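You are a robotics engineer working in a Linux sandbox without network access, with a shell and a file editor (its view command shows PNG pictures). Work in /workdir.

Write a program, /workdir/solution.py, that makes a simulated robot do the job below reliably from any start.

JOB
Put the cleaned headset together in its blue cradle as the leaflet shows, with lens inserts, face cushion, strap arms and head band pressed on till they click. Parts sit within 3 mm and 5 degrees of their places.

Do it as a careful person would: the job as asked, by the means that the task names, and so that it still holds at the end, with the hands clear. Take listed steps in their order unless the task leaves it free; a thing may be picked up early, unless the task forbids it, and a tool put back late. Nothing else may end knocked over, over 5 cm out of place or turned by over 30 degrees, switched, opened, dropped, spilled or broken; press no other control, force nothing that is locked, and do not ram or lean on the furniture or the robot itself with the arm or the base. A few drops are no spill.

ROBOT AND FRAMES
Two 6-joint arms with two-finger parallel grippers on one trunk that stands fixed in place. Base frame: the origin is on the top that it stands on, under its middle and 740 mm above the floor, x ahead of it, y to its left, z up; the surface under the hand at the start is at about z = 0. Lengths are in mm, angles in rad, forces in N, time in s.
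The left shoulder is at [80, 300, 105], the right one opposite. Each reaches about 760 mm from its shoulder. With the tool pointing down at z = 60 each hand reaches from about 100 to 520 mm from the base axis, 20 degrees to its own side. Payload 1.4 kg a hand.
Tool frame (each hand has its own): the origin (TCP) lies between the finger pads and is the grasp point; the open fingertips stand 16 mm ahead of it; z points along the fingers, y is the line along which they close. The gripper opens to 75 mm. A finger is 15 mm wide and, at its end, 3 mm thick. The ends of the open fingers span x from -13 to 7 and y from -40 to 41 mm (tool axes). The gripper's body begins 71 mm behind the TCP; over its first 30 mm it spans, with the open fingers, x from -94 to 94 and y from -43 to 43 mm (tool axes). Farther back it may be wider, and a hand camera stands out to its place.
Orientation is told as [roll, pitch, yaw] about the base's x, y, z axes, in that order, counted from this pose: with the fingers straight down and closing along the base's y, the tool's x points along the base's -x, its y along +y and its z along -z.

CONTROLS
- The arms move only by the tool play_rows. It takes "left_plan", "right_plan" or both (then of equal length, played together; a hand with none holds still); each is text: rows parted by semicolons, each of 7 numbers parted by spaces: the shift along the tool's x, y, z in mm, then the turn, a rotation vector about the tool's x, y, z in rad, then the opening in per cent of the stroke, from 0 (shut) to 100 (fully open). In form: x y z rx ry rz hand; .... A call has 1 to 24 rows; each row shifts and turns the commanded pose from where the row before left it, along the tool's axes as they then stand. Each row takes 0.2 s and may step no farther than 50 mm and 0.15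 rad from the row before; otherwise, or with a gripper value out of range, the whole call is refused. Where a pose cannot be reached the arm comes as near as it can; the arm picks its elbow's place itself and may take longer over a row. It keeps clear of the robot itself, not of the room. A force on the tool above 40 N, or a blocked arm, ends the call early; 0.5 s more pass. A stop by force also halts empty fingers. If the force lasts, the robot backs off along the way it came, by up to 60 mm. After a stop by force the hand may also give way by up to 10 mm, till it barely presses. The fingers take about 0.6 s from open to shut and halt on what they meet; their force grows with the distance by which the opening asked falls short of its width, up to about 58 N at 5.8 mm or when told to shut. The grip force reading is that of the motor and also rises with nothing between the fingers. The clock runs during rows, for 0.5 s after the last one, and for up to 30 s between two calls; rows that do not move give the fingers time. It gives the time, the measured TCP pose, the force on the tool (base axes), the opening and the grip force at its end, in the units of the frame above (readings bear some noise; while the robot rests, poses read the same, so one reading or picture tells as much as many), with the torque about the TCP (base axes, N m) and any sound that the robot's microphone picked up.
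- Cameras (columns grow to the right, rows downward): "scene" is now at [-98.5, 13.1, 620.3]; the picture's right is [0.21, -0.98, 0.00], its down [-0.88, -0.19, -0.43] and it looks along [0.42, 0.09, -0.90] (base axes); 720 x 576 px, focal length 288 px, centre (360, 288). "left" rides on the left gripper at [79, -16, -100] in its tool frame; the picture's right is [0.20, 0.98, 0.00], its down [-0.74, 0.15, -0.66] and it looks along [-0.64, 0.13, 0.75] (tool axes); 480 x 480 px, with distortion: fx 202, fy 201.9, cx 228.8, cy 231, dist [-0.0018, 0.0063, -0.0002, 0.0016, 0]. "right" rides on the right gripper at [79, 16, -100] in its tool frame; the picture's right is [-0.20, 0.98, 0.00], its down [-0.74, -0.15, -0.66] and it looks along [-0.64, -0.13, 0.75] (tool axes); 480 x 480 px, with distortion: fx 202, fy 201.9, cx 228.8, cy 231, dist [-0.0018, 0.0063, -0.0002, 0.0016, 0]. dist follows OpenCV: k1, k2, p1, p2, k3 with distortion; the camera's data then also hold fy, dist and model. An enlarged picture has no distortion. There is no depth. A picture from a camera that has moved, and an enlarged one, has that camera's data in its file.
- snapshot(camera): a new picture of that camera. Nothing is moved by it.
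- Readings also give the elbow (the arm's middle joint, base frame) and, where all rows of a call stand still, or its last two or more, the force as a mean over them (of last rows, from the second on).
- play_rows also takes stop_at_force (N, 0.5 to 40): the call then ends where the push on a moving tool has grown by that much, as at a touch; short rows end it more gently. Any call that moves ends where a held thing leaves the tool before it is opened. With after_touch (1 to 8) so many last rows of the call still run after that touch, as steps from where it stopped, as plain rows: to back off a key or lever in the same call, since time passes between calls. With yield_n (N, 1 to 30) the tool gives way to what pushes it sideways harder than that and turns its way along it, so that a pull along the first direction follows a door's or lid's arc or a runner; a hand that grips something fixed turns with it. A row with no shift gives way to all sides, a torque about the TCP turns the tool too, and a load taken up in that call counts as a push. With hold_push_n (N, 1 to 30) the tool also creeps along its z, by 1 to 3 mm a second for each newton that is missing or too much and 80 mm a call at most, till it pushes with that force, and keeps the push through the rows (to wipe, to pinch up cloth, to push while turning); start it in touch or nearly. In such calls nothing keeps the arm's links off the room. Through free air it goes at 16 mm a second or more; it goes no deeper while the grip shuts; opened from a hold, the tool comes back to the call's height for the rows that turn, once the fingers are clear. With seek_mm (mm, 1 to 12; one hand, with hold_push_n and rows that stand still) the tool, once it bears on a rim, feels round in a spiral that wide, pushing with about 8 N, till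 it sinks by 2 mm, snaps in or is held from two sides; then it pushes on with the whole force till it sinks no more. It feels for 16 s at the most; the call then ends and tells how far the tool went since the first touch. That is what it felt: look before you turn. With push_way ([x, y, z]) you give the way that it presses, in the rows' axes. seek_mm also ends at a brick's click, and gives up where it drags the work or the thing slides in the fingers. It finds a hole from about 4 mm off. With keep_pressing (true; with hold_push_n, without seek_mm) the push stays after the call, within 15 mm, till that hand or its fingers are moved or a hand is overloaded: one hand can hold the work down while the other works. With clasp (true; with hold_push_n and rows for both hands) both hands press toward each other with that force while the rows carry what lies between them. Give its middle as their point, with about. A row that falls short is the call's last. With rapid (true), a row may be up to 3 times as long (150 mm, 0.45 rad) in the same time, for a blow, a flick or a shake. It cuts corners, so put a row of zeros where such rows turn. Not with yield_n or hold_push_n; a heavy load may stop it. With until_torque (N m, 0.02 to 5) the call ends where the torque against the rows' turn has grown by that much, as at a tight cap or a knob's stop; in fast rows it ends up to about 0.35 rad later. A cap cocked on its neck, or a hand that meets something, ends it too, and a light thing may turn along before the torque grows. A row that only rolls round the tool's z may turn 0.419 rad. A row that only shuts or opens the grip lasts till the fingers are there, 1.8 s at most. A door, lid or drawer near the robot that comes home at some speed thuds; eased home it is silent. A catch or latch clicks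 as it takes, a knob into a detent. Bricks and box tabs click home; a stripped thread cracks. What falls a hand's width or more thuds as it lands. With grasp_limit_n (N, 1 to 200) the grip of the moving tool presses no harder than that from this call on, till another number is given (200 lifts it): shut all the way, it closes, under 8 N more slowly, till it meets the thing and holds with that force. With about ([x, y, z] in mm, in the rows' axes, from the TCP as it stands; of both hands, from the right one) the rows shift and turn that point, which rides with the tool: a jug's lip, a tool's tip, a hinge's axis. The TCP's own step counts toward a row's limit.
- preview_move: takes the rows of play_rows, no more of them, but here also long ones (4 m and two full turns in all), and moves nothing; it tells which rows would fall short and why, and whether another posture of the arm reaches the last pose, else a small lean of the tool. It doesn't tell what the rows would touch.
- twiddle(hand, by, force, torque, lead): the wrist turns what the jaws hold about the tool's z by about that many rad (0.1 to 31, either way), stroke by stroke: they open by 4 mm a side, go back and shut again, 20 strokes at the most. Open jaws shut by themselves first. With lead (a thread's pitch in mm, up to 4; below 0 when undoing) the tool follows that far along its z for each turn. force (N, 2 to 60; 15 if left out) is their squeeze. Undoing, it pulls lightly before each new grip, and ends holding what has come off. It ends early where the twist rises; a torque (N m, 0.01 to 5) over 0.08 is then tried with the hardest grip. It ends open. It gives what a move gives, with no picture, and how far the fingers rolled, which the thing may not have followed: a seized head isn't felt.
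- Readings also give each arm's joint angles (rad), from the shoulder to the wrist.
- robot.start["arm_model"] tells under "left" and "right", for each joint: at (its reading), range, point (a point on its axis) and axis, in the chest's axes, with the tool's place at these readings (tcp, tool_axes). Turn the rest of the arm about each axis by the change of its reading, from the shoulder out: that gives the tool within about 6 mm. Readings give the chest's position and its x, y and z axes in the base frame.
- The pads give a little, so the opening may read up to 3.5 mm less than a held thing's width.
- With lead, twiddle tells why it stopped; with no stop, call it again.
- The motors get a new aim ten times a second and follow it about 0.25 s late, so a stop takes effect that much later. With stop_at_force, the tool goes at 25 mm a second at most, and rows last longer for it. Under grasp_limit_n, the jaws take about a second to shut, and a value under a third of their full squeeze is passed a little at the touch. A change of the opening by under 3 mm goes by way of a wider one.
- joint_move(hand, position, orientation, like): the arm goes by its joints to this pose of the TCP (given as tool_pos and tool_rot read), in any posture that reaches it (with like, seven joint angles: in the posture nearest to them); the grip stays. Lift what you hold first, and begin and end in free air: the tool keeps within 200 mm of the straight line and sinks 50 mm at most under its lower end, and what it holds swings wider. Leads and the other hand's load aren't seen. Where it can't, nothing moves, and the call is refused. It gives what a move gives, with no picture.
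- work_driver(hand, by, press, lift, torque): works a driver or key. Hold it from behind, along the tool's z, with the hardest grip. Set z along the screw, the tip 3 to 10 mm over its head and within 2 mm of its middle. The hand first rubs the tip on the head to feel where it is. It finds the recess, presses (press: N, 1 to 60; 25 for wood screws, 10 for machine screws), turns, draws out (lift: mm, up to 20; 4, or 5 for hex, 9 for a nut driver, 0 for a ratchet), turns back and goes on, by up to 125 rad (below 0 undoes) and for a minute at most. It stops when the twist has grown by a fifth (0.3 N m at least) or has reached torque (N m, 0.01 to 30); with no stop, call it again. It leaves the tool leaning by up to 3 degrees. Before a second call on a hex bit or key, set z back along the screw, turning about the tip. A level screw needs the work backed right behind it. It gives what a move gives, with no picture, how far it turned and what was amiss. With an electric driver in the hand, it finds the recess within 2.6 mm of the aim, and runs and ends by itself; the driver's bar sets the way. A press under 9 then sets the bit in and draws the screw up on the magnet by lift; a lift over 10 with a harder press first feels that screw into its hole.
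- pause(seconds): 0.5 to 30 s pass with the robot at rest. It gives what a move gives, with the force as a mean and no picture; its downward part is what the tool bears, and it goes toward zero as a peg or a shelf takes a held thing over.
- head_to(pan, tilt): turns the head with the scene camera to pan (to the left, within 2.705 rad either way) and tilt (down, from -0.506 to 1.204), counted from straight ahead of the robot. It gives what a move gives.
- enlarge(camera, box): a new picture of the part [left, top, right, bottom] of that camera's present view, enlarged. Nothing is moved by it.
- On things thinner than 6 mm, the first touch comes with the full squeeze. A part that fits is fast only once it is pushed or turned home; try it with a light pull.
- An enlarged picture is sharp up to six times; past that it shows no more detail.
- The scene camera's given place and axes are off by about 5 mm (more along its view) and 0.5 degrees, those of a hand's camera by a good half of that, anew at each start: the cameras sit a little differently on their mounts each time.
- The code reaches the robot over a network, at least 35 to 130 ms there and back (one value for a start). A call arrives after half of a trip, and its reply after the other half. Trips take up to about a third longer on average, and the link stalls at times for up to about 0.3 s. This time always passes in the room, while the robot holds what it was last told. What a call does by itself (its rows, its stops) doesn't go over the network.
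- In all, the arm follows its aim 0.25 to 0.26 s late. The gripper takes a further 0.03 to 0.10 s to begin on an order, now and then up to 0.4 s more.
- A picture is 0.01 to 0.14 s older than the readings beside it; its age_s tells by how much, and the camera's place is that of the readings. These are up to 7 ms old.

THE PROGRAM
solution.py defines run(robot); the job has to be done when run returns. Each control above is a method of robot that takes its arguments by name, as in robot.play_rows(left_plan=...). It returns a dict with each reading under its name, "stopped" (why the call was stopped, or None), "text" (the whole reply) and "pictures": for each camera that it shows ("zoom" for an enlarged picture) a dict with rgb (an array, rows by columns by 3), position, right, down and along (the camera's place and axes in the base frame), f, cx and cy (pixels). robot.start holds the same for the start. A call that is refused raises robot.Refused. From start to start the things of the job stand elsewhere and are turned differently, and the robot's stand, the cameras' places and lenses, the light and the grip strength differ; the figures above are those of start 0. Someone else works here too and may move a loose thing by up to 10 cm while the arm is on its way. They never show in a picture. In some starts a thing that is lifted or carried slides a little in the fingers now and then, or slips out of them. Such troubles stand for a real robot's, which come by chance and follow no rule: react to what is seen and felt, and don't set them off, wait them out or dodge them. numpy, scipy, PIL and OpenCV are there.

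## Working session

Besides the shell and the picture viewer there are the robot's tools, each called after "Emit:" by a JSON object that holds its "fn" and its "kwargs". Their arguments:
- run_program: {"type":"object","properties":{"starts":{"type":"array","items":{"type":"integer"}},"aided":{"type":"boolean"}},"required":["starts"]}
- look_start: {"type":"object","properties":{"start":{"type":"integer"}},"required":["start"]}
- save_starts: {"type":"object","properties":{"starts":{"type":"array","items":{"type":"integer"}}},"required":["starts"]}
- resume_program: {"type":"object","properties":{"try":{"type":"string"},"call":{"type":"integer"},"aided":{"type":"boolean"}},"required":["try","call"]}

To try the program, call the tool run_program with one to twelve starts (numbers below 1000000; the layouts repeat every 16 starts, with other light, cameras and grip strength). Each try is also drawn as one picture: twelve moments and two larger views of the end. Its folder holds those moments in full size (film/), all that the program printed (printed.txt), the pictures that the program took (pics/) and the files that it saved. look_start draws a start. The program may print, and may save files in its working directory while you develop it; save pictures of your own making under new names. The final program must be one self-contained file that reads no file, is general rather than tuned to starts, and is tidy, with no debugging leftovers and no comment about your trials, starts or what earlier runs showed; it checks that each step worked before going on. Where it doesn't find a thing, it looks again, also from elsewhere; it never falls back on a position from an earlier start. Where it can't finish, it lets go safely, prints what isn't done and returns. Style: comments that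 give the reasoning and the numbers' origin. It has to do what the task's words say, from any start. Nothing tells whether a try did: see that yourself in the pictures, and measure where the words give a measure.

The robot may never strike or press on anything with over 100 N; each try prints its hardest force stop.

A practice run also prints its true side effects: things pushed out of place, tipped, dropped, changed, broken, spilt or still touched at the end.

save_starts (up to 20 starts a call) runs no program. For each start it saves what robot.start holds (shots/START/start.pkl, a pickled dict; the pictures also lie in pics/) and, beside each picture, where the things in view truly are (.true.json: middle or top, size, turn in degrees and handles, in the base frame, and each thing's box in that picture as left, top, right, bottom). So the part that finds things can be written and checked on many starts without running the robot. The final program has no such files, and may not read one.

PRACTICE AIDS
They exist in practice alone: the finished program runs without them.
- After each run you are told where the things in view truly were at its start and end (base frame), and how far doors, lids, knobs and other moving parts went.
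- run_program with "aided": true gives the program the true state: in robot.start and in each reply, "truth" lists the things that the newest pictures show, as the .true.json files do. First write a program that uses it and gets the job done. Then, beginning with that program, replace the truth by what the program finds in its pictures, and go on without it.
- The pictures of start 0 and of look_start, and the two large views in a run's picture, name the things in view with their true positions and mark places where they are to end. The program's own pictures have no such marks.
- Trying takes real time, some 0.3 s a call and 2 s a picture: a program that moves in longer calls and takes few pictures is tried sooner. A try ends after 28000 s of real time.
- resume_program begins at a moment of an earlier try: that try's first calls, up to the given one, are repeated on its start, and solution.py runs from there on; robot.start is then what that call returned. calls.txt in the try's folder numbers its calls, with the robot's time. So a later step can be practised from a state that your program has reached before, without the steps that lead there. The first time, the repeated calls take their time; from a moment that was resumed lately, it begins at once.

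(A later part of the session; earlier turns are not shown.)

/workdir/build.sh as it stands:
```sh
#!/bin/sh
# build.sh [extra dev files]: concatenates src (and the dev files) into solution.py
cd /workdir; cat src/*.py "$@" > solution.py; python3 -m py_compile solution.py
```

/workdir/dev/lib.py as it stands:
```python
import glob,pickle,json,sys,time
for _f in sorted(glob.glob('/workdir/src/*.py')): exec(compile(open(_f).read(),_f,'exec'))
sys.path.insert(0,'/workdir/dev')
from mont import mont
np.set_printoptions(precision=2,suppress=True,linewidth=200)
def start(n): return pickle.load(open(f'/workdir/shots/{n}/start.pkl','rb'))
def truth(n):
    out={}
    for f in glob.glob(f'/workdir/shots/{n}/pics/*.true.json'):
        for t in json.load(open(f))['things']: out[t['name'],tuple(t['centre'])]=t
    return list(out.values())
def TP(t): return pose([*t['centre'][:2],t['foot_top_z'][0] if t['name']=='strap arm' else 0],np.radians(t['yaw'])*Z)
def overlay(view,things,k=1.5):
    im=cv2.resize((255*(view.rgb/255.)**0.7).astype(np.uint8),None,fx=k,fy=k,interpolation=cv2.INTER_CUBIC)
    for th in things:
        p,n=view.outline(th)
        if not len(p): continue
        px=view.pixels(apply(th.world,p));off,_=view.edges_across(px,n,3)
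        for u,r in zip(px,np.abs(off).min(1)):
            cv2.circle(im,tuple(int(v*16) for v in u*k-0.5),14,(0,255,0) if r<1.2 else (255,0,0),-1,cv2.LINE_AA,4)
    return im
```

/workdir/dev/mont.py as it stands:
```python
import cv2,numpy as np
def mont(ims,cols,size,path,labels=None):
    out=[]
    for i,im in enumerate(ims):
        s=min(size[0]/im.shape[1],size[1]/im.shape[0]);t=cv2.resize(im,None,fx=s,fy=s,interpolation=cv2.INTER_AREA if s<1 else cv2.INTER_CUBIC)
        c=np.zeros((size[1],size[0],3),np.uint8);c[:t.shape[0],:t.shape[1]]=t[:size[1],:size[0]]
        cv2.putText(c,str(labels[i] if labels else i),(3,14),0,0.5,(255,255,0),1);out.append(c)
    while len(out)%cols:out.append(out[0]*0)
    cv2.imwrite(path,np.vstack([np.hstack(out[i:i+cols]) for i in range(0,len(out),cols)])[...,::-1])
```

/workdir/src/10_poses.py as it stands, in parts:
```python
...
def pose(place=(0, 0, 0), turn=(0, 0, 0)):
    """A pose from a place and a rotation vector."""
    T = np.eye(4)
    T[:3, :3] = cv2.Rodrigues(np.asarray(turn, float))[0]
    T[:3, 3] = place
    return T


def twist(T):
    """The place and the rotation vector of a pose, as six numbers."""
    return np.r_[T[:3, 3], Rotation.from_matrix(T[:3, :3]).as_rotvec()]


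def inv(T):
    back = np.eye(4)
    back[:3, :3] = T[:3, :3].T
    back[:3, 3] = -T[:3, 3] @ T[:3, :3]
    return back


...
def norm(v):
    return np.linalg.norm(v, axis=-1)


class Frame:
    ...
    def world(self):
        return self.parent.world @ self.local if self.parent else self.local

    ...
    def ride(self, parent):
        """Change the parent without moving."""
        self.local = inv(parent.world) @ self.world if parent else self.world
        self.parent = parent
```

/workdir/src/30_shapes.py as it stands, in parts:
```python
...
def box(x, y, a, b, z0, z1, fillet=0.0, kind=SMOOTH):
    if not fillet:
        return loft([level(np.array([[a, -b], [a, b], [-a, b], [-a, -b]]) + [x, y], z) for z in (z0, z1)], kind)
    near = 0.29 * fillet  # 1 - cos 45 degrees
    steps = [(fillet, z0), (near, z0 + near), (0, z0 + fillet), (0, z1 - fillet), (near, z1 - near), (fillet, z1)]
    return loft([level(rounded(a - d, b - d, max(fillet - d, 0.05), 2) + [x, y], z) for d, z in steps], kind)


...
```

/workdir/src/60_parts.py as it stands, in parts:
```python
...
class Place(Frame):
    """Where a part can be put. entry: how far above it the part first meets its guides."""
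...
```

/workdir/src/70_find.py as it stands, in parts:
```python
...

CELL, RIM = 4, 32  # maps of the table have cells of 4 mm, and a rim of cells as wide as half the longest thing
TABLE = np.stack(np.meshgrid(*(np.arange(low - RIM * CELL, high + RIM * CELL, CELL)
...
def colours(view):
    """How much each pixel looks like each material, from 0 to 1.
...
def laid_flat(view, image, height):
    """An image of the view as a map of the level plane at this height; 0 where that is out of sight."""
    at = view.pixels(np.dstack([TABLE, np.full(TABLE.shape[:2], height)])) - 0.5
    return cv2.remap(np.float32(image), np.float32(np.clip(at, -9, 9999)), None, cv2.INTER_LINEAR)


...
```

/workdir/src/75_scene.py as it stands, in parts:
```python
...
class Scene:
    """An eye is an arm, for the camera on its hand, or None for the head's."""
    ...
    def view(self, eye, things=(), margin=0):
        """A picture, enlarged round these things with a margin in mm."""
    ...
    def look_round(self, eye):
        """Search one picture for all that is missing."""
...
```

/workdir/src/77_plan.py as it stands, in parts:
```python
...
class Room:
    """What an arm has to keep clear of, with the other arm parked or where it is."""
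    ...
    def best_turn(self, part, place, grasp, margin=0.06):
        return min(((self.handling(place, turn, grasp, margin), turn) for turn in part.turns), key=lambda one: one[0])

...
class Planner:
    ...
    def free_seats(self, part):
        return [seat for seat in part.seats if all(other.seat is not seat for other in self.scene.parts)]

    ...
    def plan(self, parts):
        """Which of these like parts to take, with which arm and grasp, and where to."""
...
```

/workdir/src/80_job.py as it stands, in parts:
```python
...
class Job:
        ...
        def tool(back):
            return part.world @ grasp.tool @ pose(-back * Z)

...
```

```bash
        if not max(grasp.width - 4.5, 2) < arm.reading("width") < grasp.width + 7:
            arm.grip(grasp.opening)
            scene.forget(part)
            raise Setback(f"the fingers missed the {part.name}")
        part.ride(arm.tool)
        arm.held, arm.way_out = part, raised(arm.tool.local, LIFT)
        self.withdraw(arm)
        scene.feel(arm)

    # ----- putting down

    def put(self, arm, grasp, place):
        """Bring the held part to a place and let it go there."""
        scene, part = self.scene, arm.held
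        strain, turn = Room(scene, arm, part).best_turn(part, place, Grasp(inv(part.local), grasp.width), 0.02)
        if strain == np.inf:
            raise Setback(f"the {part.name} cannot be put there as it lies in the fingers")
        goal = Place(place.local @ turn, place.parent, place.entry)
        if place.parent:
            self.fit_on(arm, goal)
        else:
            self.set_down(arm, goal)
        if place in part.seats and part.clicks:
            self.press(arm, goal)
        arm.send([arm.q])  # take the push off before the fingers open
        arm.grip(grasp.opening)
        arm.held, arm.way_out = None, arm.tool.local @ BACK_OFF
        part.parent, part.local = None, goal.world
        if place in part.seats:
            part.seat = place
            part.ride(scene.visor)
        self.withdraw(arm)
        self.park(arm)

    def tool_over(self, arm, goal, height):
        return raised(goal.world, height) @ inv(arm.held.local)

    def miss(self, arm, goal):
        """How far the held part's mates are from their places: sideways, and the highest one's height."""
        off = apply(arm.held.world, arm.held.mates) - apply(goal.world, arm.held.mates)
        return norm(off[:, :2]).max(), off[:, 2].max()

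    def set_down(self, arm, goal):
        """Lower the part till the table stops it: the hand then stays above its aim."""
        self.approach(arm, lambda: self.tool_over(arm, goal, 12), None)
        for height in range(8, -25, -4):
            arm.line(self.tool_over(arm, goal, height), 4, False)
            if self.miss(arm, goal)[1] > height + 5:
                return
        raise Setback("the table is not felt")

    def fit_on(self, arm, goal):
        """Line the part up just over its guides, then lower it on them in short steps."""
        scene, part, target = self.scene, arm.held, goal.lineage()[-1]
        self.approach(arm, lambda: self.tool_over(arm, goal, goal.entry + 7), target)
        scene.sight(arm, target, 2)
        arm.way_out = self.tool_over(arm, goal, goal.entry + 8)
        for _ in range(4):
            arm.trim(self.tool_over(arm, goal, goal.entry + 3), apply(part.local, part.mates), 0.6)
            scene.sight(arm, target, 1, True)
            if self.miss(arm, goal)[0] < 0.7:  # the guides' chamfers take up 1 to 2 mm
                break
        clicks = arm.clicks
        for height in (goal.entry - 7, 0) if goal.entry > 10 else (0,):
            arm.line(self.tool_over(arm, goal, height), 3, False)
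            if arm.clicks > clicks:
                return
            scene.sight(arm, target, 1.5, True)
            aside, above = self.miss(arm, goal)
            if above > goal.entry - 1.5 or aside > 2.5:
                raise Setback(f"the {part.name} did not slip on")

    def press(self, arm, goal):
        """Press ever harder till it clicks."""
        part, aim = arm.held, arm.aim
        for force in (4, 8, 12, 16, 20, 24):
            if arm.clicks:
                return
            arm.send([aim + arm.lean(-force * Z, apply(part.world, part.mates).mean(0))])
        if not arm.clicks:
            arm.send([arm.q])
            raise Setback(f"the {part.name} did not click")

    # ----- the whole

    def recover(self):
        for arm in self.scene.arms:
            with contextlib.suppress(Setback):
                if arm.held:
                    arm.send([], rest=4)
                    if arm.reading("width") < 2:
                        self.scene.forget(arm.held)
                        arm.held = None
                self.withdraw(arm)

    def install(self, like):
        """Fit one of these like parts, or bring it a stage nearer."""
        scene = self.scene
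        self.find(like, [None] + scene.arms)
        scene.review()
        self.find(like, [None] + scene.arms)
        part, arm, grasp, place = self.planner.plan(like)
        self.planner.failures[arm, grasp] += 1
        self.pick(arm, part, grasp)
        arm.clicks = 0
        for attempt in range(5):
            try:
                if attempt >= 3:
                    place = self.planner.stopover(part, arm, Grasp(inv(part.local), grasp.width), self.planner.free_seats(part))
                self.put(arm, grasp, place)
                self.planner.failures[arm, grasp] -= 1
                return
            except Setback as setback:
                print(setback)
                self.recover()
                if not arm.held:
                    return

    def work(self):
        self.get_ready()
        for _ in range(25):
            todo = [part for part in self.scene.parts if part.seat is None]
            if not todo or any(arm.held for arm in self.scene.arms):
                return
            try:
                self.install([part for part in todo if part.name == todo[0].name])
            except Setback as setback:
                print(setback)
                self.recover()


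def run(robot):
    job = Job(robot)
    try:
        job.work()
    except Setback as setback:
        print(setback)
    undone = [part.name for part in job.scene.parts if part.seat is None]
    print("Not fitted: " + ", ".join(undone) if undone else "The headset is together.")
E
sed -i 's/^import collections/import collections\nimport contextlib/' src/10_poses.py
cat > dev/hooks.py <<'E'


# ===== development hooks
import pickle, time, os, builtins
np.set_printoptions(precision=1,suppress=True,linewidth=200)
DBG=dict(n=0,job=None,t0=time.time())
def overlay(view,things,k=1):
    im=cv2.resize((255*(view.rgb/255.)**0.7).astype(np.uint8),None,fx=k,fy=k,interpolation=cv2.INTER_CUBIC)
    for th in things:
        p,n=view.outline(th)
        if not len(p): continue
        px=view.pixels(apply(th.world,p));off,_=view.edges_across(px,n,3)
        for u,r in zip(px,np.abs(off).min(1)):
            cv2.circle(im,tuple(int(v*16) for v in u*k-0.5),10,(0,255,0) if r<1.2 else (255,0,0),-1,cv2.LINE_AA,4)
    return im
def tw(T): t=twist(T);return np.r_[t[:3],np.degrees(t[3:])]
def frames_of(sc):
    d=dict(head=sc.head,cradle=sc.cradle,visor=sc.visor,leaflet=sc.leaflet,rack=sc.rack)
    for i,p in enumerate(sc.parts): d[f'p{i}']=p
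    for a in sc.arms: d[a.side]=a.tool;d[a.side+'cam']=a.camera;d[a.side+'grip']=a.gripper
    return d
def record(tag,pairs):
    sc=DBG['job'].scene;F=frames_of(sc);N={id(f):k for k,f in F.items()};views=list(dict.fromkeys(v for v,t in pairs));ids=[]
    for v in views:
        DBG['n']+=1;ids.append(DBG['n'])
        cv2.imwrite(f"o{DBG['n']:03d}.jpg",overlay(v,[t for u,t in pairs if u is v])[...,::-1],[1,85])
    with open('views.pkl','ab') as f: pickle.dump(dict(n=ids[0],tag=tag,local={k:f.local for k,f in F.items()},parent={k:N.get(id(f.parent)) for k,f in F.items()},headgiven=sc.head.parent.local,known=[N[id(t)] for t in sc.known],
        arms={a.side:dict(motors=inverse(a.side,a.read_pose()),cmd=inverse(a.side,a.command),width=a.reading('width'),bias=a.bias) for a in sc.arms},
        views=[dict(png=cv2.imencode('.jpg',v.rgb,[1,97])[1],f=v.f,cx=v.centre[0],cy=v.centre[1],cam=N[id(v.camera)],spheres=v.spheres,things=[N.get(id(t)) for t in v.things],fitted=[N.get(id(t)) for u,t in pairs if u is v]) for v in views]),f)
    return ids
def clock(): return max(a.reply['clock'] for a in DBG['job'].scene.arms)
_init=Job.__init__
def init(self,robot): _init(self,robot);DBG['job']=self
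Job.__init__=init
_fine=Fit.fine
def fine(self,pairs):
    _fine(self,pairs);DBG['fits'].append((self,pairs));return self
Fit.fine=fine;DBG['fits']=[]
def shares(fit,pairs):
    views=list(dict.fromkeys(v for v,t in pairs));things=list(dict.fromkeys(t for v,t in pairs))
    return ' '.join(t.name.split()[-1][:3]+'/'.join('%d'%(100*fit.share([t],v)) for v in views if (v,t) in fit.found) for t in things)
def wrap(cls,name,report):
    old=getattr(cls,name)
    def new(self,*a,**k):
        n0=len(DBG['fits']);pre=report(self,a,None,None,None);res='FAIL'
        try:
            res=old(self,*a,**k);return res
        finally:
            report(self,a,DBG['fits'][n0:],pre,res)
            if name!='feel' or len(a)<2: del DBG['fits'][n0:]
    setattr(cls,name,new)
def r_sight(sc,a,fits,pre,res):
    arm=a[0]
    if fits is None: return arm.tool.local,arm.held.local if arm.held else None
    if not fits: return
    fit,pairs=fits[-1]
    print('  sight' if len(a)>2 else '  feel',record('sight',pairs),'FAIL' if res=='FAIL' else '',len(fits),shares(fit,pairs),'|',tw(inv(pre[0])@arm.tool.local),tw(pose(-PAD)@arm.held.local@inv(pre[1])@pose(PAD)) if arm.held else '')
def r_feel(sc,a,fits,pre,res):
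    if len(a)<2 or res=='FAIL' or fits is None: return r_sight(sc,a,fits,pre,res)
def r_confirm(sc,a,fits,pre,res):
    if fits is None: return
    eye,thing,guesses,doubt=a
    if not fits: print('  confirm',thing.name,'hidden',guesses[0][:2,3]);return
    if res<=GOOD: keep=thing.local;thing.local=guesses[0]
    print('  confirm',record('confirm',fits[-1][1]),eye.side if eye else 'head',thing.name,[int(100*f.share([t for v,t in p])) for f,p in fits],tw(thing.world)[[0,1,2,5]],'from guess %.0f'%norm(thing.world[:2,3]-guesses[0][:2,3]))
    if res<=GOOD: thing.local=keep
def r_plain(sc,a,fits,pre,res):
    if fits: print('  fit',record('plain',fits[-1][1]),shares(*fits[-1]),tw(inv(fits[-1][0].before[0])@fits[-1][0].frames[0].local))
wrap(Scene,'sight',r_sight);wrap(Scene,'feel',r_feel);wrap(Scene,'confirm',r_confirm);wrap(Scene,'calibrate',r_plain);wrap(Scene,'find_leaflet',r_plain)
def r_look(sc,a,fits,pre,res):
    if fits is None: print(' look_round',a[0].side if a[0] else 'head','for',[t.name for t in sc.missing()])
wrap(Scene,'look_round',r_look)
def r_plan(pl,a,fits,pre,res):
    if fits is not None and res!='FAIL':
        part,arm,grasp,place=res
        print('==',part.name,tw(part.world)[[0,1,5]],arm.side,'w',grasp.width,'lean %.0f'%np.degrees(np.arccos(-(part.world@grasp.tool)[2,2])),'seat' if place in part.seats else 'STOP',tw(place.world)[[0,1,2,5]],'t',clock(),'real %.0f'%(time.time()-DBG['t0']))
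wrap(Planner,'plan',r_plan)
def r_pick(job,a,fits,pre,res):
    if fits is not None and a[0].held: print(' held',a[0].reading('width'),'off plan',tw(pose(-PAD)@a[1].local@a[2].tool@pose(PAD)))
wrap(Job,'pick',r_pick)
def r_step(tag):
    def rep(job,a,fits,pre,res):
        if fits is not None and a[0].held: print(' '+tag,'FAIL' if res=='FAIL' else '','off',tw(inv(a[1].world)@a[0].held.world),'F',a[0].reading('force'),'clicks',a[0].clicks,'t',clock())
    return rep
for nm in ('fit_on','press','set_down'): wrap(Job,nm,r_step(nm))
_miss=Job.miss
def miss(self,arm,goal): r=_miss(self,arm,goal);print('   miss %.1f %.1f'%r,'F',arm.reading('force'));return r
Job.miss=miss
_take=Arm.take_in
def take_in(self,r):
    _take(self,r)
    for k,v in r.items():
        if not k.startswith(('left','right','chest','head pan','stopped in','stops so')) and k not in('clock','text','truth','pictures') and v: print('  >>',r['clock'],k,v)
    for l in r['text'].split('\n'):
        if l.split(':')[0] not in r: print('  >>text',l)
Arm.take_in=take_in
E
./build.sh dev/hooks.py && echo ok
```

```text
ok
```

```bash
cd /workdir; cat > dev/off_find.py <<'E'
exec(open('/workdir/dev/lib.py').read())
class Fake:
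    def __init__(s,n): s.start=start(n)
    def enlarge(s,camera,box):
        p=dict(s.start['pictures'][camera]);H,W=p['rgb'].shape[:2];k=W/(box[2]-box[0])
        p['rgb']=cv2.warpAffine(p['rgb'],np.array([[k,0,(0.5-box[0])*k-0.5],[0,k,(0.5-box[1])*k-0.5]]),(W,H),flags=cv2.INTER_CUBIC)
        p['f']*=k;p['cx']=(p['cx']-box[0])*k;p['cy']=(p['cy']-box[1])*k
        return dict(pictures=dict(zoom=p))
def true_scene(n):
    sc=Scene(Fake(n));T=truth(n);by=lambda nm:[t for t in T if t['name']==nm]
    sc.cradle.local=TP(by('headset visor')[0]) if by('headset visor') else pose([365,-130,0],-np.pi/4*Z)
    sc.leaflet.local=TP(by('leaflet')[0])@pose([0,-96,0]);used={}
    for p in sc.parts:
        l=by(p.name);k=used.get(p.name,0);used[p.name]=k+1;p.local=TP(l[min(k,len(l)-1)])
        if k>=len(l): p.local=pose([400,500,0])
    st=sc.parts[4:6];sc.rack.local=st[0].local.copy();sc.rack.local[:3,3]=(st[0].local[:3,3]+st[1].local[:3,3])/2*[1,1,0]
    sc.known=[sc.cradle,sc.visor,sc.leaflet,sc.rack]+sc.parts
    return sc
E
cat > /tmp/b.py <<'E'
exec(open('/workdir/dev/off_find.py').read())
for n in map(int,sys.argv[1:]):
    sc=true_scene(n);pl=Planner(sc);out=[];t0=time.time()
    v=sc.view(None);sc.bare|=laid_flat(v,colours(v)['wood'],0)>0.5
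    for _ in range(12):
        todo=[p for p in sc.parts if p.seat is None]
        if not todo:break
        try: part,arm,g,place=pl.plan([p for p in todo if p.name==todo[0].name])
        except Setback as e: out.append('FAIL '+todo[0].name);todo[0].seat=pl.free_seats(todo[0])[0];todo[0].local=todo[0].seat.world;continue
        r=Room(sc,arm,part,True);c=r.best_turn(part,Place(part.world,None,20),g)[0];d=r.best_turn(part,place,g)[0]
        out.append(f"{part.name.split()[0][:4]} {arm.side[0]} w{g.width:.0f} l{np.degrees(np.arccos(-g.tool[2,2])):.0f} {c:.1f}+{d:.1f}"+('*' if g.cost>2.9 else '')+('' if place in part.seats else f' STOP{twist(place.world)[[0,1,2]].round()}'))
        part.local=place.world
        if place in part.seats: part.seat=place;part.ride(sc.visor)
    print(n,' | '.join(out),f'{time.time()-t0:.0f}s',flush=True)
E
export OMP_NUM_THREADS=1; (python3 /tmp/b.py 0 1 2 3 4 5 6 7 > /tmp/o1 2>&1 & python3 /tmp/b.py 8 9 10 11 12 13 14 15 > /tmp/o2 2>&1; wait); cat /tmp/o1 /tmp/o2
```

```text
0 lens l w46 l0 0.8+0.7 | lens l w46 l0 0.8+0.7 | spac l w8 l15 0.2+0.4 | face l w13 l30 0.3+0.0 | stra l w6 l10 2.2+1.1 | stra l w22 l28 0.0+0.0 | head r w34 l52 0.0+0.5 8s
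1 lens l w46 l0 0.8+0.7 | lens l w46 l0 0.8+0.7 | spac l w8 l15 0.2+0.2 | face r w13 l15 0.3+0.0* | stra r w6 l28 0.0+0.0 | stra r w6 l52 0.0+0.4 | head r w34 l36 0.0+0.1 10s
2 lens l w46 l0 0.8+0.7 | lens l w46 l0 0.8+0.7 | spac l w8 l0 0.1+0.1 | face r w13 l30 0.3+0.0 | stra l w6 l28 0.0+0.0 | stra r w6 l36 0.0+0.0 | head l w62 l28 3.2+1.2 10s
3 lens r w46 l0 0.8+0.7 | lens l w46 l0 0.8+1.2 | spac l w8 l15 0.2+0.2 | face r w13 l15 0.3+0.0 | stra r w6 l36 0.0+0.0 | stra r w6 l20 0.1+0.0 | head r w34 l36 0.7+0.5 10s
4 lens l w46 l0 0.8+0.7 | lens l w46 l0 0.8+0.7 | spac l w8 l0 0.1+0.1 | face l w13 l30 0.4+0.0 | stra l w6 l20 0.0+0.0 | stra l w6 l28 0.0+0.0 | head r w34 l44 0.0+0.0 8s
Traceback (most recent call last):
  File "/tmp/b.py", line 3, in <module>
    sc=true_scene(n);pl=Planner(sc);out=[];t0=time.time()
  File "<string>", line 12, in true_scene
IndexError: list index out of range
8 lens l w46 l0 0.8+0.7 | lens l w46 l0 0.8+0.7 | spac l w8 l15 0.2+2.1 | face r w13 l30 0.3+0.0 | stra l w22 l28 0.0+1.4 | stra l w22 l28 0.0+0.0 | head r w34 l0 0.1+0.0 STOP[ 305. -275.    0.] | head r w34 l44 0.0+0.0 10s
Traceback (most recent call last):
  File "/tmp/b.py", line 3, in <module>
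    sc=true_scene(n);pl=Planner(sc);out=[];t0=time.time()
  File "<string>", line 12, in true_scene
IndexError: list index out of range
```

```bash
cd /workdir; sed -i "s/sc.leaflet.local=TP(by('leaflet')\[0\])@pose(\[0,-96,0\]);/sc.leaflet.local=TP(by('leaflet')[0])@pose([0,-96,0]) if by('leaflet') else sc.cradle.local@pose(190*Y);/" dev/off_find.py; cp /tmp/b.py dev/plan2.py
export OMP_NUM_THREADS=1; (python3 dev/plan2.py 5 6 7 9 10 > /tmp/o1 2>&1 & python3 dev/plan2.py 11 12 13 14 15 > /tmp/o2 2>&1; wait); cat /tmp/o1 /tmp/o2
cat > /tmp/c.py <<'E'
exec(open('/workdir/dev/off_find.py').read())
for n in map(int,sys.argv[1:]):
    ts=true_scene(n);sc=Scene(Fake(n));t0=time.time();sc.look_round(None);out=[]
    for t,u in zip([sc.cradle,sc.leaflet,sc.rack]+sc.parts,[ts.cradle,ts.leaflet,ts.rack]+ts.parts):
        if t not in sc.known: out.append(t.name[:4]+' --');continue
        if t in sc.parts: u=min([p for p in ts.parts if p.name==t.name],key=lambda p:norm(p.world[:2,3]-t.world[:2,3]))
        d=twist(inv(u.world)@t.world);out.append(f'{t.name[:4]} {norm(d[:2]):.0f}/{np.degrees(d[5]):.0f}')
    print(n,' '.join(out),f'{time.time()-t0:.0f}s',flush=True)
E
(python3 /tmp/c.py 0 1 2 3 4 5 6 7 > /tmp/o1 2>&1 & python3 /tmp/c.py 8 9 10 11 12 13 14 15 > /tmp/o2 2>&1; wait); cat /tmp/o1 /tmp/o2
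```

```text
5 lens l w46 l0 0.8+0.7 | lens l w46 l0 0.8+0.7 | spac l w8 l0 0.1+0.1 | face l w13 l15 2.2+0.3 | stra l w6 l20 2.1+0.0 | stra l w22 l28 0.0+0.6 | head l w62 l36 0.0+0.0 7s
6 lens l w46 l0 0.8+0.7 | lens l w46 l0 0.8+0.7 | spac l w8 l15 0.2+2.1 | face l w13 l30 0.3+0.0 | stra l w22 l28 0.0+0.0 | stra l w6 l20 2.1+0.0 | head r w34 l44 0.0+0.0 9s
7 lens r w46 l15 0.9+0.8 | lens r w46 l0 0.8+0.7 | spac l w8 l30 0.2+0.2 | face r w13 l15 0.3+1.9 | stra r w6 l28 0.0+0.0 | stra r w6 l36 0.0+0.0 | head r w62 l36 0.0+0.0 7s
9 lens l w46 l0 0.8+0.7 | lens l w46 l0 0.8+0.7 | spac l w8 l0 0.1+0.1 | face l w13 l30 0.3+0.0 | stra l w6 l20 0.0+0.0 | stra l w6 l20 0.0+0.0 | head l w62 l28 5.8+0.6 8s
10 lens l w46 l0 0.8+0.7 | lens l w46 l0 0.8+0.7 | spac l w8 l15 0.2+0.2 | face r w13 l15 0.3+0.0 | stra r w6 l52 0.0+0.4 | stra r w6 l28 0.0+0.0 | head r w34 l36 0.0+0.1 9s
11 lens l w46 l0 0.8+0.7 | lens l w46 l0 0.8+0.7 | spac l w8 l15 0.2+0.2 | face r w13 l15 0.3+0.0* | stra r w6 l52 0.0+0.4 | stra r w6 l28 0.0+0.0 | head r w34 l36 0.0+0.1 9s
12 lens l w46 l0 0.8+1.2 | lens r w46 l0 1.4+0.7 | spac l w8 l0 0.1+0.1 STOP[360. 275.   0.] | spac l w8 l15 0.2+0.2 | face r w13 l0 1.0+0.9* | stra r w6 l36 0.0+0.0 | stra r w6 l20 0.0+0.0 | head l w34 l44 0.3+0.0 10s
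13 lens l w46 l0 0.8+0.7 | lens l w46 l0 0.8+0.7 | spac l w8 l0 0.1+0.1 | face r w13 l0 0.2+0.2 STOP[ 360. -220.    0.] | face r w13 l30 0.3+0.0 | stra l w6 l28 0.0+0.0 | stra l w6 l28 0.4+0.0 | head r w34 l44 0.0+0.0 10s
14 lens l w46 l0 0.8+0.7 | lens l w46 l0 0.8+0.7 | spac l w8 l0 0.1+0.1 STOP[195. 220.   0.] | spac l w8 l15 0.2+0.2 | face r w13 l15 0.3+0.0 | stra r w6 l52 0.8+0.4 | stra r w6 l28 0.2+0.0 | head r w34 l36 0.0+0.1 10s
15 lens l w46 l0 0.8+0.7 | lens l w46 l0 0.8+0.7 | spac l w8 l15 0.2+0.2 | face r w13 l15 0.3+0.0 | stra r w6 l52 0.0+0.4 | stra r w6 l28 0.0+0.0 | head r w34 l36 0.0+0.1 9s
Traceback (most recent call last):
  File "/tmp/c.py", line 3, in <module>
    ts=true_scene(n);sc=Scene(Fake(n));t0=time.time();sc.look_round(None);out=[]
                                                      ~~~~~~~~~~~~~^^^^^^
  File "/workdir/src/75_scene.py", line 100, in look_round
    found = [(score, T, rest) for rest in thing.rests for score, T in candidates(
                                                                      ~~~~~~~~~~^
  File "/workdir/src/70_find.py", line 56, in candidates
    score += layer[i:i + rows, j:j + columns]
ValueError: operands could not be broadcast together with shapes (170,360) (170,359) (170,360) 
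Traceback (most recent call last):
  File "/tmp/c.py", line 3, in <module>
    ts=true_scene(n);sc=Scene(Fake(n));t0=time.time();sc.look_round(None);out=[]
                                                      ~~~~~~~~~~~~~^^^^^^
  File "/workdir/src/75_scene.py", line 100, in look_round
    found = [(score, T, rest) for rest in thing.rests for score, T in candidates(
                                                                      ~~~~~~~~~~^
  File "/workdir/src/70_find.py", line 56, in candidates
    score += layer[i:i + rows, j:j + columns]
ValueError: operands could not be broadcast together with shapes (170,360) (170,359) (170,360) 
```

```bash
cd /workdir; sed -i 's/CELL, RIM = 4, 32/CELL, RIM = 4, 35/' src/70_find.py; export OMP_NUM_THREADS=1
(python3 /tmp/c.py 0 1 2 3 4 5 6 7 > /tmp/o1 2>&1 & python3 /tmp/c.py 8 9 10 11 12 13 14 15 > /tmp/o2 2>&1; wait); cat /tmp/o1 /tmp/o2
```

```text
0 crad -- leaf -- slot -- lens -- lens -- spac -- face -- stra -- stra -- head -- 2s
1 crad -- leaf -- slot -- lens -- lens -- spac -- face -- stra -- stra -- head -- 2s
2 crad -- leaf -- slot -- lens -- lens -- spac -- face -- stra -- stra -- head -- 2s
3 crad 11/-0 leaf 30/-0 slot 10/0 lens 12/-15 lens 11/152 spac 13/-0 face 12/-0 stra -- stra 10/-2 head -- 8s
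4 crad 9/-0 leaf 28/-1 slot -- lens -- lens 10/112 spac -- face 8/-1 stra -- stra -- head 7/-1 8s
5 crad 8/0 leaf 79/0 slot 8/0 lens 10/118 lens 9/116 spac -- face 8/0 stra -- stra 7/-0 head 8/180 9s
6 crad -- leaf -- slot -- lens -- lens -- spac -- face -- stra -- stra -- head -- 2s
7 crad -- leaf -- slot -- lens -- lens -- spac -- face -- stra -- stra -- head -- 2s
8 crad -- leaf -- slot -- lens -- lens -- spac -- face -- stra -- stra -- head -- 2s
9 crad 10/-1 leaf 10/2 slot 10/3 lens -- lens -- spac 11/-0 face 13/-0 stra 11/3 stra 10/3 head 10/179 5s
10 crad -- leaf -- slot -- lens -- lens -- spac -- face -- stra -- stra -- head -- 2s
11 crad -- leaf -- slot -- lens -- lens -- spac -- face -- stra -- stra -- head -- 2s
12 crad -- leaf -- slot -- lens -- lens -- spac -- face -- stra -- stra -- head -- 2s
13 crad -- leaf -- slot -- lens -- lens -- spac -- face -- stra -- stra -- head -- 2s
14 crad -- leaf -- slot -- lens -- lens -- spac -- face -- stra -- stra -- head -- 2s
15 crad -- leaf -- slot -- lens -- lens -- spac -- face -- stra -- stra -- head -- 2s
```

```bash
cd /workdir; ./build.sh dev/hooks.py
```

```text
(no output)
```

Emit:
{"fn": "run_program", "kwargs": {"starts": [10]}}

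```text
start 10: the program ran to its end; ended at 704 s after 529 calls; force stops 0; side effects: hs arm0 is still touched; picture: runs/013_start10/film.png
truly, at the start (base frame, mm): spacer frame middle [410.0, 300.0, 5.0], turned -101.0 degrees; lens insert middle [460.0, 118.0, 7.0], turned -82.0 degrees; strap arm middle [316.0, -162.0, 68.0], turned -64.0 degrees; lens insert middle [191.0, 185.0, 7.0], turned 174.0 degrees; strap arm middle [341.0, -213.0, 68.0], turned -64.0 degrees; face cushion middle [435.0, -170.0, 16.0], turned -88.0 degrees; head band middle [369.0, -350.0, 46.0], turned 153.0 degrees; slotted block middle [328.0, -188.0, 15.0], turned -64.0 degrees; headset visor middle [310.0, 50.0, 39.0], turned -90.0 degrees; leaflet middle [619.0, 50.0, 133.0], turned -90.0 degrees
truly, at the end (base frame, mm): spacer frame middle [310.0, 49.0, 58.0], turned -90.0 degrees; lens insert middle [314.0, 82.0, 60.0], turned -20.0 degrees; strap arm middle [311.0, 141.0, 122.0], turned -90.0 degrees; lens insert middle [314.0, 18.0, 60.0], turned -149.0 degrees; strap arm middle [310.0, -42.0, 83.0], turned -92.0 degrees; face cushion middle [310.0, 50.0, 79.0], turned -90.0 degrees; head band middle [369.0, -350.0, 46.0], turned 153.0 degrees; headset visor middle [310.0, 50.0, 39.0], turned -90.0 degrees; slotted block middle [331.0, -189.0, 15.0], turned -62.0 degrees; leaflet middle [619.0, 50.0, 133.0], turned -90.0 degrees
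a90/91 vis77/76 ban87 arm0/95 cus80/95 fra95/97 ins0/83 ins0/87 blo0 arm93/19 | [ 0.4  0.4 -0.3 -0.1 -0.  -0.1] [-0.  -0.1  0.1  0.2  1.8  0. ]
   miss 4.2 23.7 F [0.2, 0.8, -0.1]
  sight [174, 175]  2 cra87/92 vis80/78 ban90 arm0/91 cus85/95 fra97/97 ins0/79 ins0/88 blo0 arm88/26 | [ 0.1 -0.2  0.6  0.1  0.1  0. ] [-0.6  0.   1.1 -0.1  2.4 -0.2]
   miss 3.8 23.0 F [1.1, -0.3, -1.8]
  sight [176, 177]  2 cra84/93 vis77/77 ban88 arm0/94 cus87/95 fra96/96 ins0/80 ins0/87 blo0 arm90/39 | [-0.8 -0.6  0.1  0.1  0.   0.2] [ 0.   0.1  0.1  0.1 -1.1  0.2]
   miss 1.6 24.8 F [-2.5, 0.1, -1.3]
  sight [178, 179]  2 cra86/93 vis81/75 ban81 arm0/93 cus90/96 fra97/93 ins0/83 ins0/91 blo0 arm90/36 | [ 0.2  0.4  0.3  0.1 -0.1  0.1] [ 0.2 -0.1 -0.5 -0.1 -0.7  0.1]
   miss 3.1 19.8 F [4.5, -0.4, 6.1]
 fit_on FAIL off [ 2.9 -1.  19.8  0.3 -1.7 -0.1] F [4.5, -0.4, 6.1] clicks 0 t 655.5
the strap arm did not slip on
  sight [180]  2 cra82 vis93 ban88 arm0 cus90 fra96 ins94 ins94 blo0 arm84 | [-0.3 -0.1 -0.2 -0.   0.1  0. ] [-0.3 -0.2  0.9 -0.2 -1.7  0. ]
  sight [181]  2 cra85 vis87 ban96 arm0 cus88 fra100 ins93 ins97 blo0 arm91 | [ 1.4  2.2 -0.9 -0.3 -0.3 -0.2] [ 0.7 -0.  -1.2 -0.  -0.4  0.1]
  sight [182]  2 cra87 vis82 ban92 arm0 cus78 fra98 ins0 ins0 blo0 arm95 | [ 0.1  0.5 -0.6 -0.   0.1 -0.2] [ 0.7  0.1 -1.3  0.1 -0.4  0. ]
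  sight [183, 184]  2 cra86/93 vis77/74 ban90 arm0/89 cus82/96 fra95/95 ins0/83 ins0/88 blo0 arm93/20 | [-0.1  0.5 -0.3  0.  -0.  -0. ] [-0.7  0.1  1.3  0.4  2.9 -0.1]
   miss 4.2 23.6 F [-2.5, 2.3, -2.0]
  sight [185, 186]  2 cra86/93 vis80/75 ban93 arm0/93 cus86/96 fra97/95 ins0/77 ins0/88 blo0 arm93/46 | [-0.8 -1.   1.1  0.3  0.   0.1] [-0.3  0.1  0.6 -0.2 -0.3 -0.1]
   miss 2.4 23.5 F [-1.2, 0.1, -2.4]
  sight [187, 188]  2 cra89/94 vis80/77 ban90 arm0/93 cus87/96 fra98/96 ins0/77 ins0/89 blo0 arm95/38 | [ 0.1  0.3  0.1  0.  -0.1  0.1] [ 0.2 -0.  -0.3  0.1 -0.7  0.3]
   miss 1.8 24.1 F [1.9, -0.4, 0.6]
  sight [189, 190]  2 cra88/91 vis76/74 ban93 arm0/93 cus83/96 fra95/95 ins0/77 ins0/85 blo0 arm92/25 | [ 0.2  0.2  0.1 -0.   0.1 -0. ] [-0.7  0.   1.1  0.3  3.   0.1]
   miss 4.7 24.0 F [2.7, 0.4, 0.3]
  sight [191, 192]  2 cra87/91 vis85/75 ban83 arm0/93 cus89/96 fra98/96 ins0/84 ins0/89 blo0 arm87/33 | [-0.2 -0.2  0.1 -0.  -0.1 -0.1] [-0.2 -0.   0.5 -0.   0.3 -0. ]
   miss 3.4 19.1 F [3.2, -1.3, 6.9]
 fit_on FAIL off [-3.1 -1.5 19.1  0.2  0.4  0.7] F [3.2, -1.3, 6.9] clicks 0 t 700.3
the strap arm did not slip on
Not fitted: strap arm, head band
```

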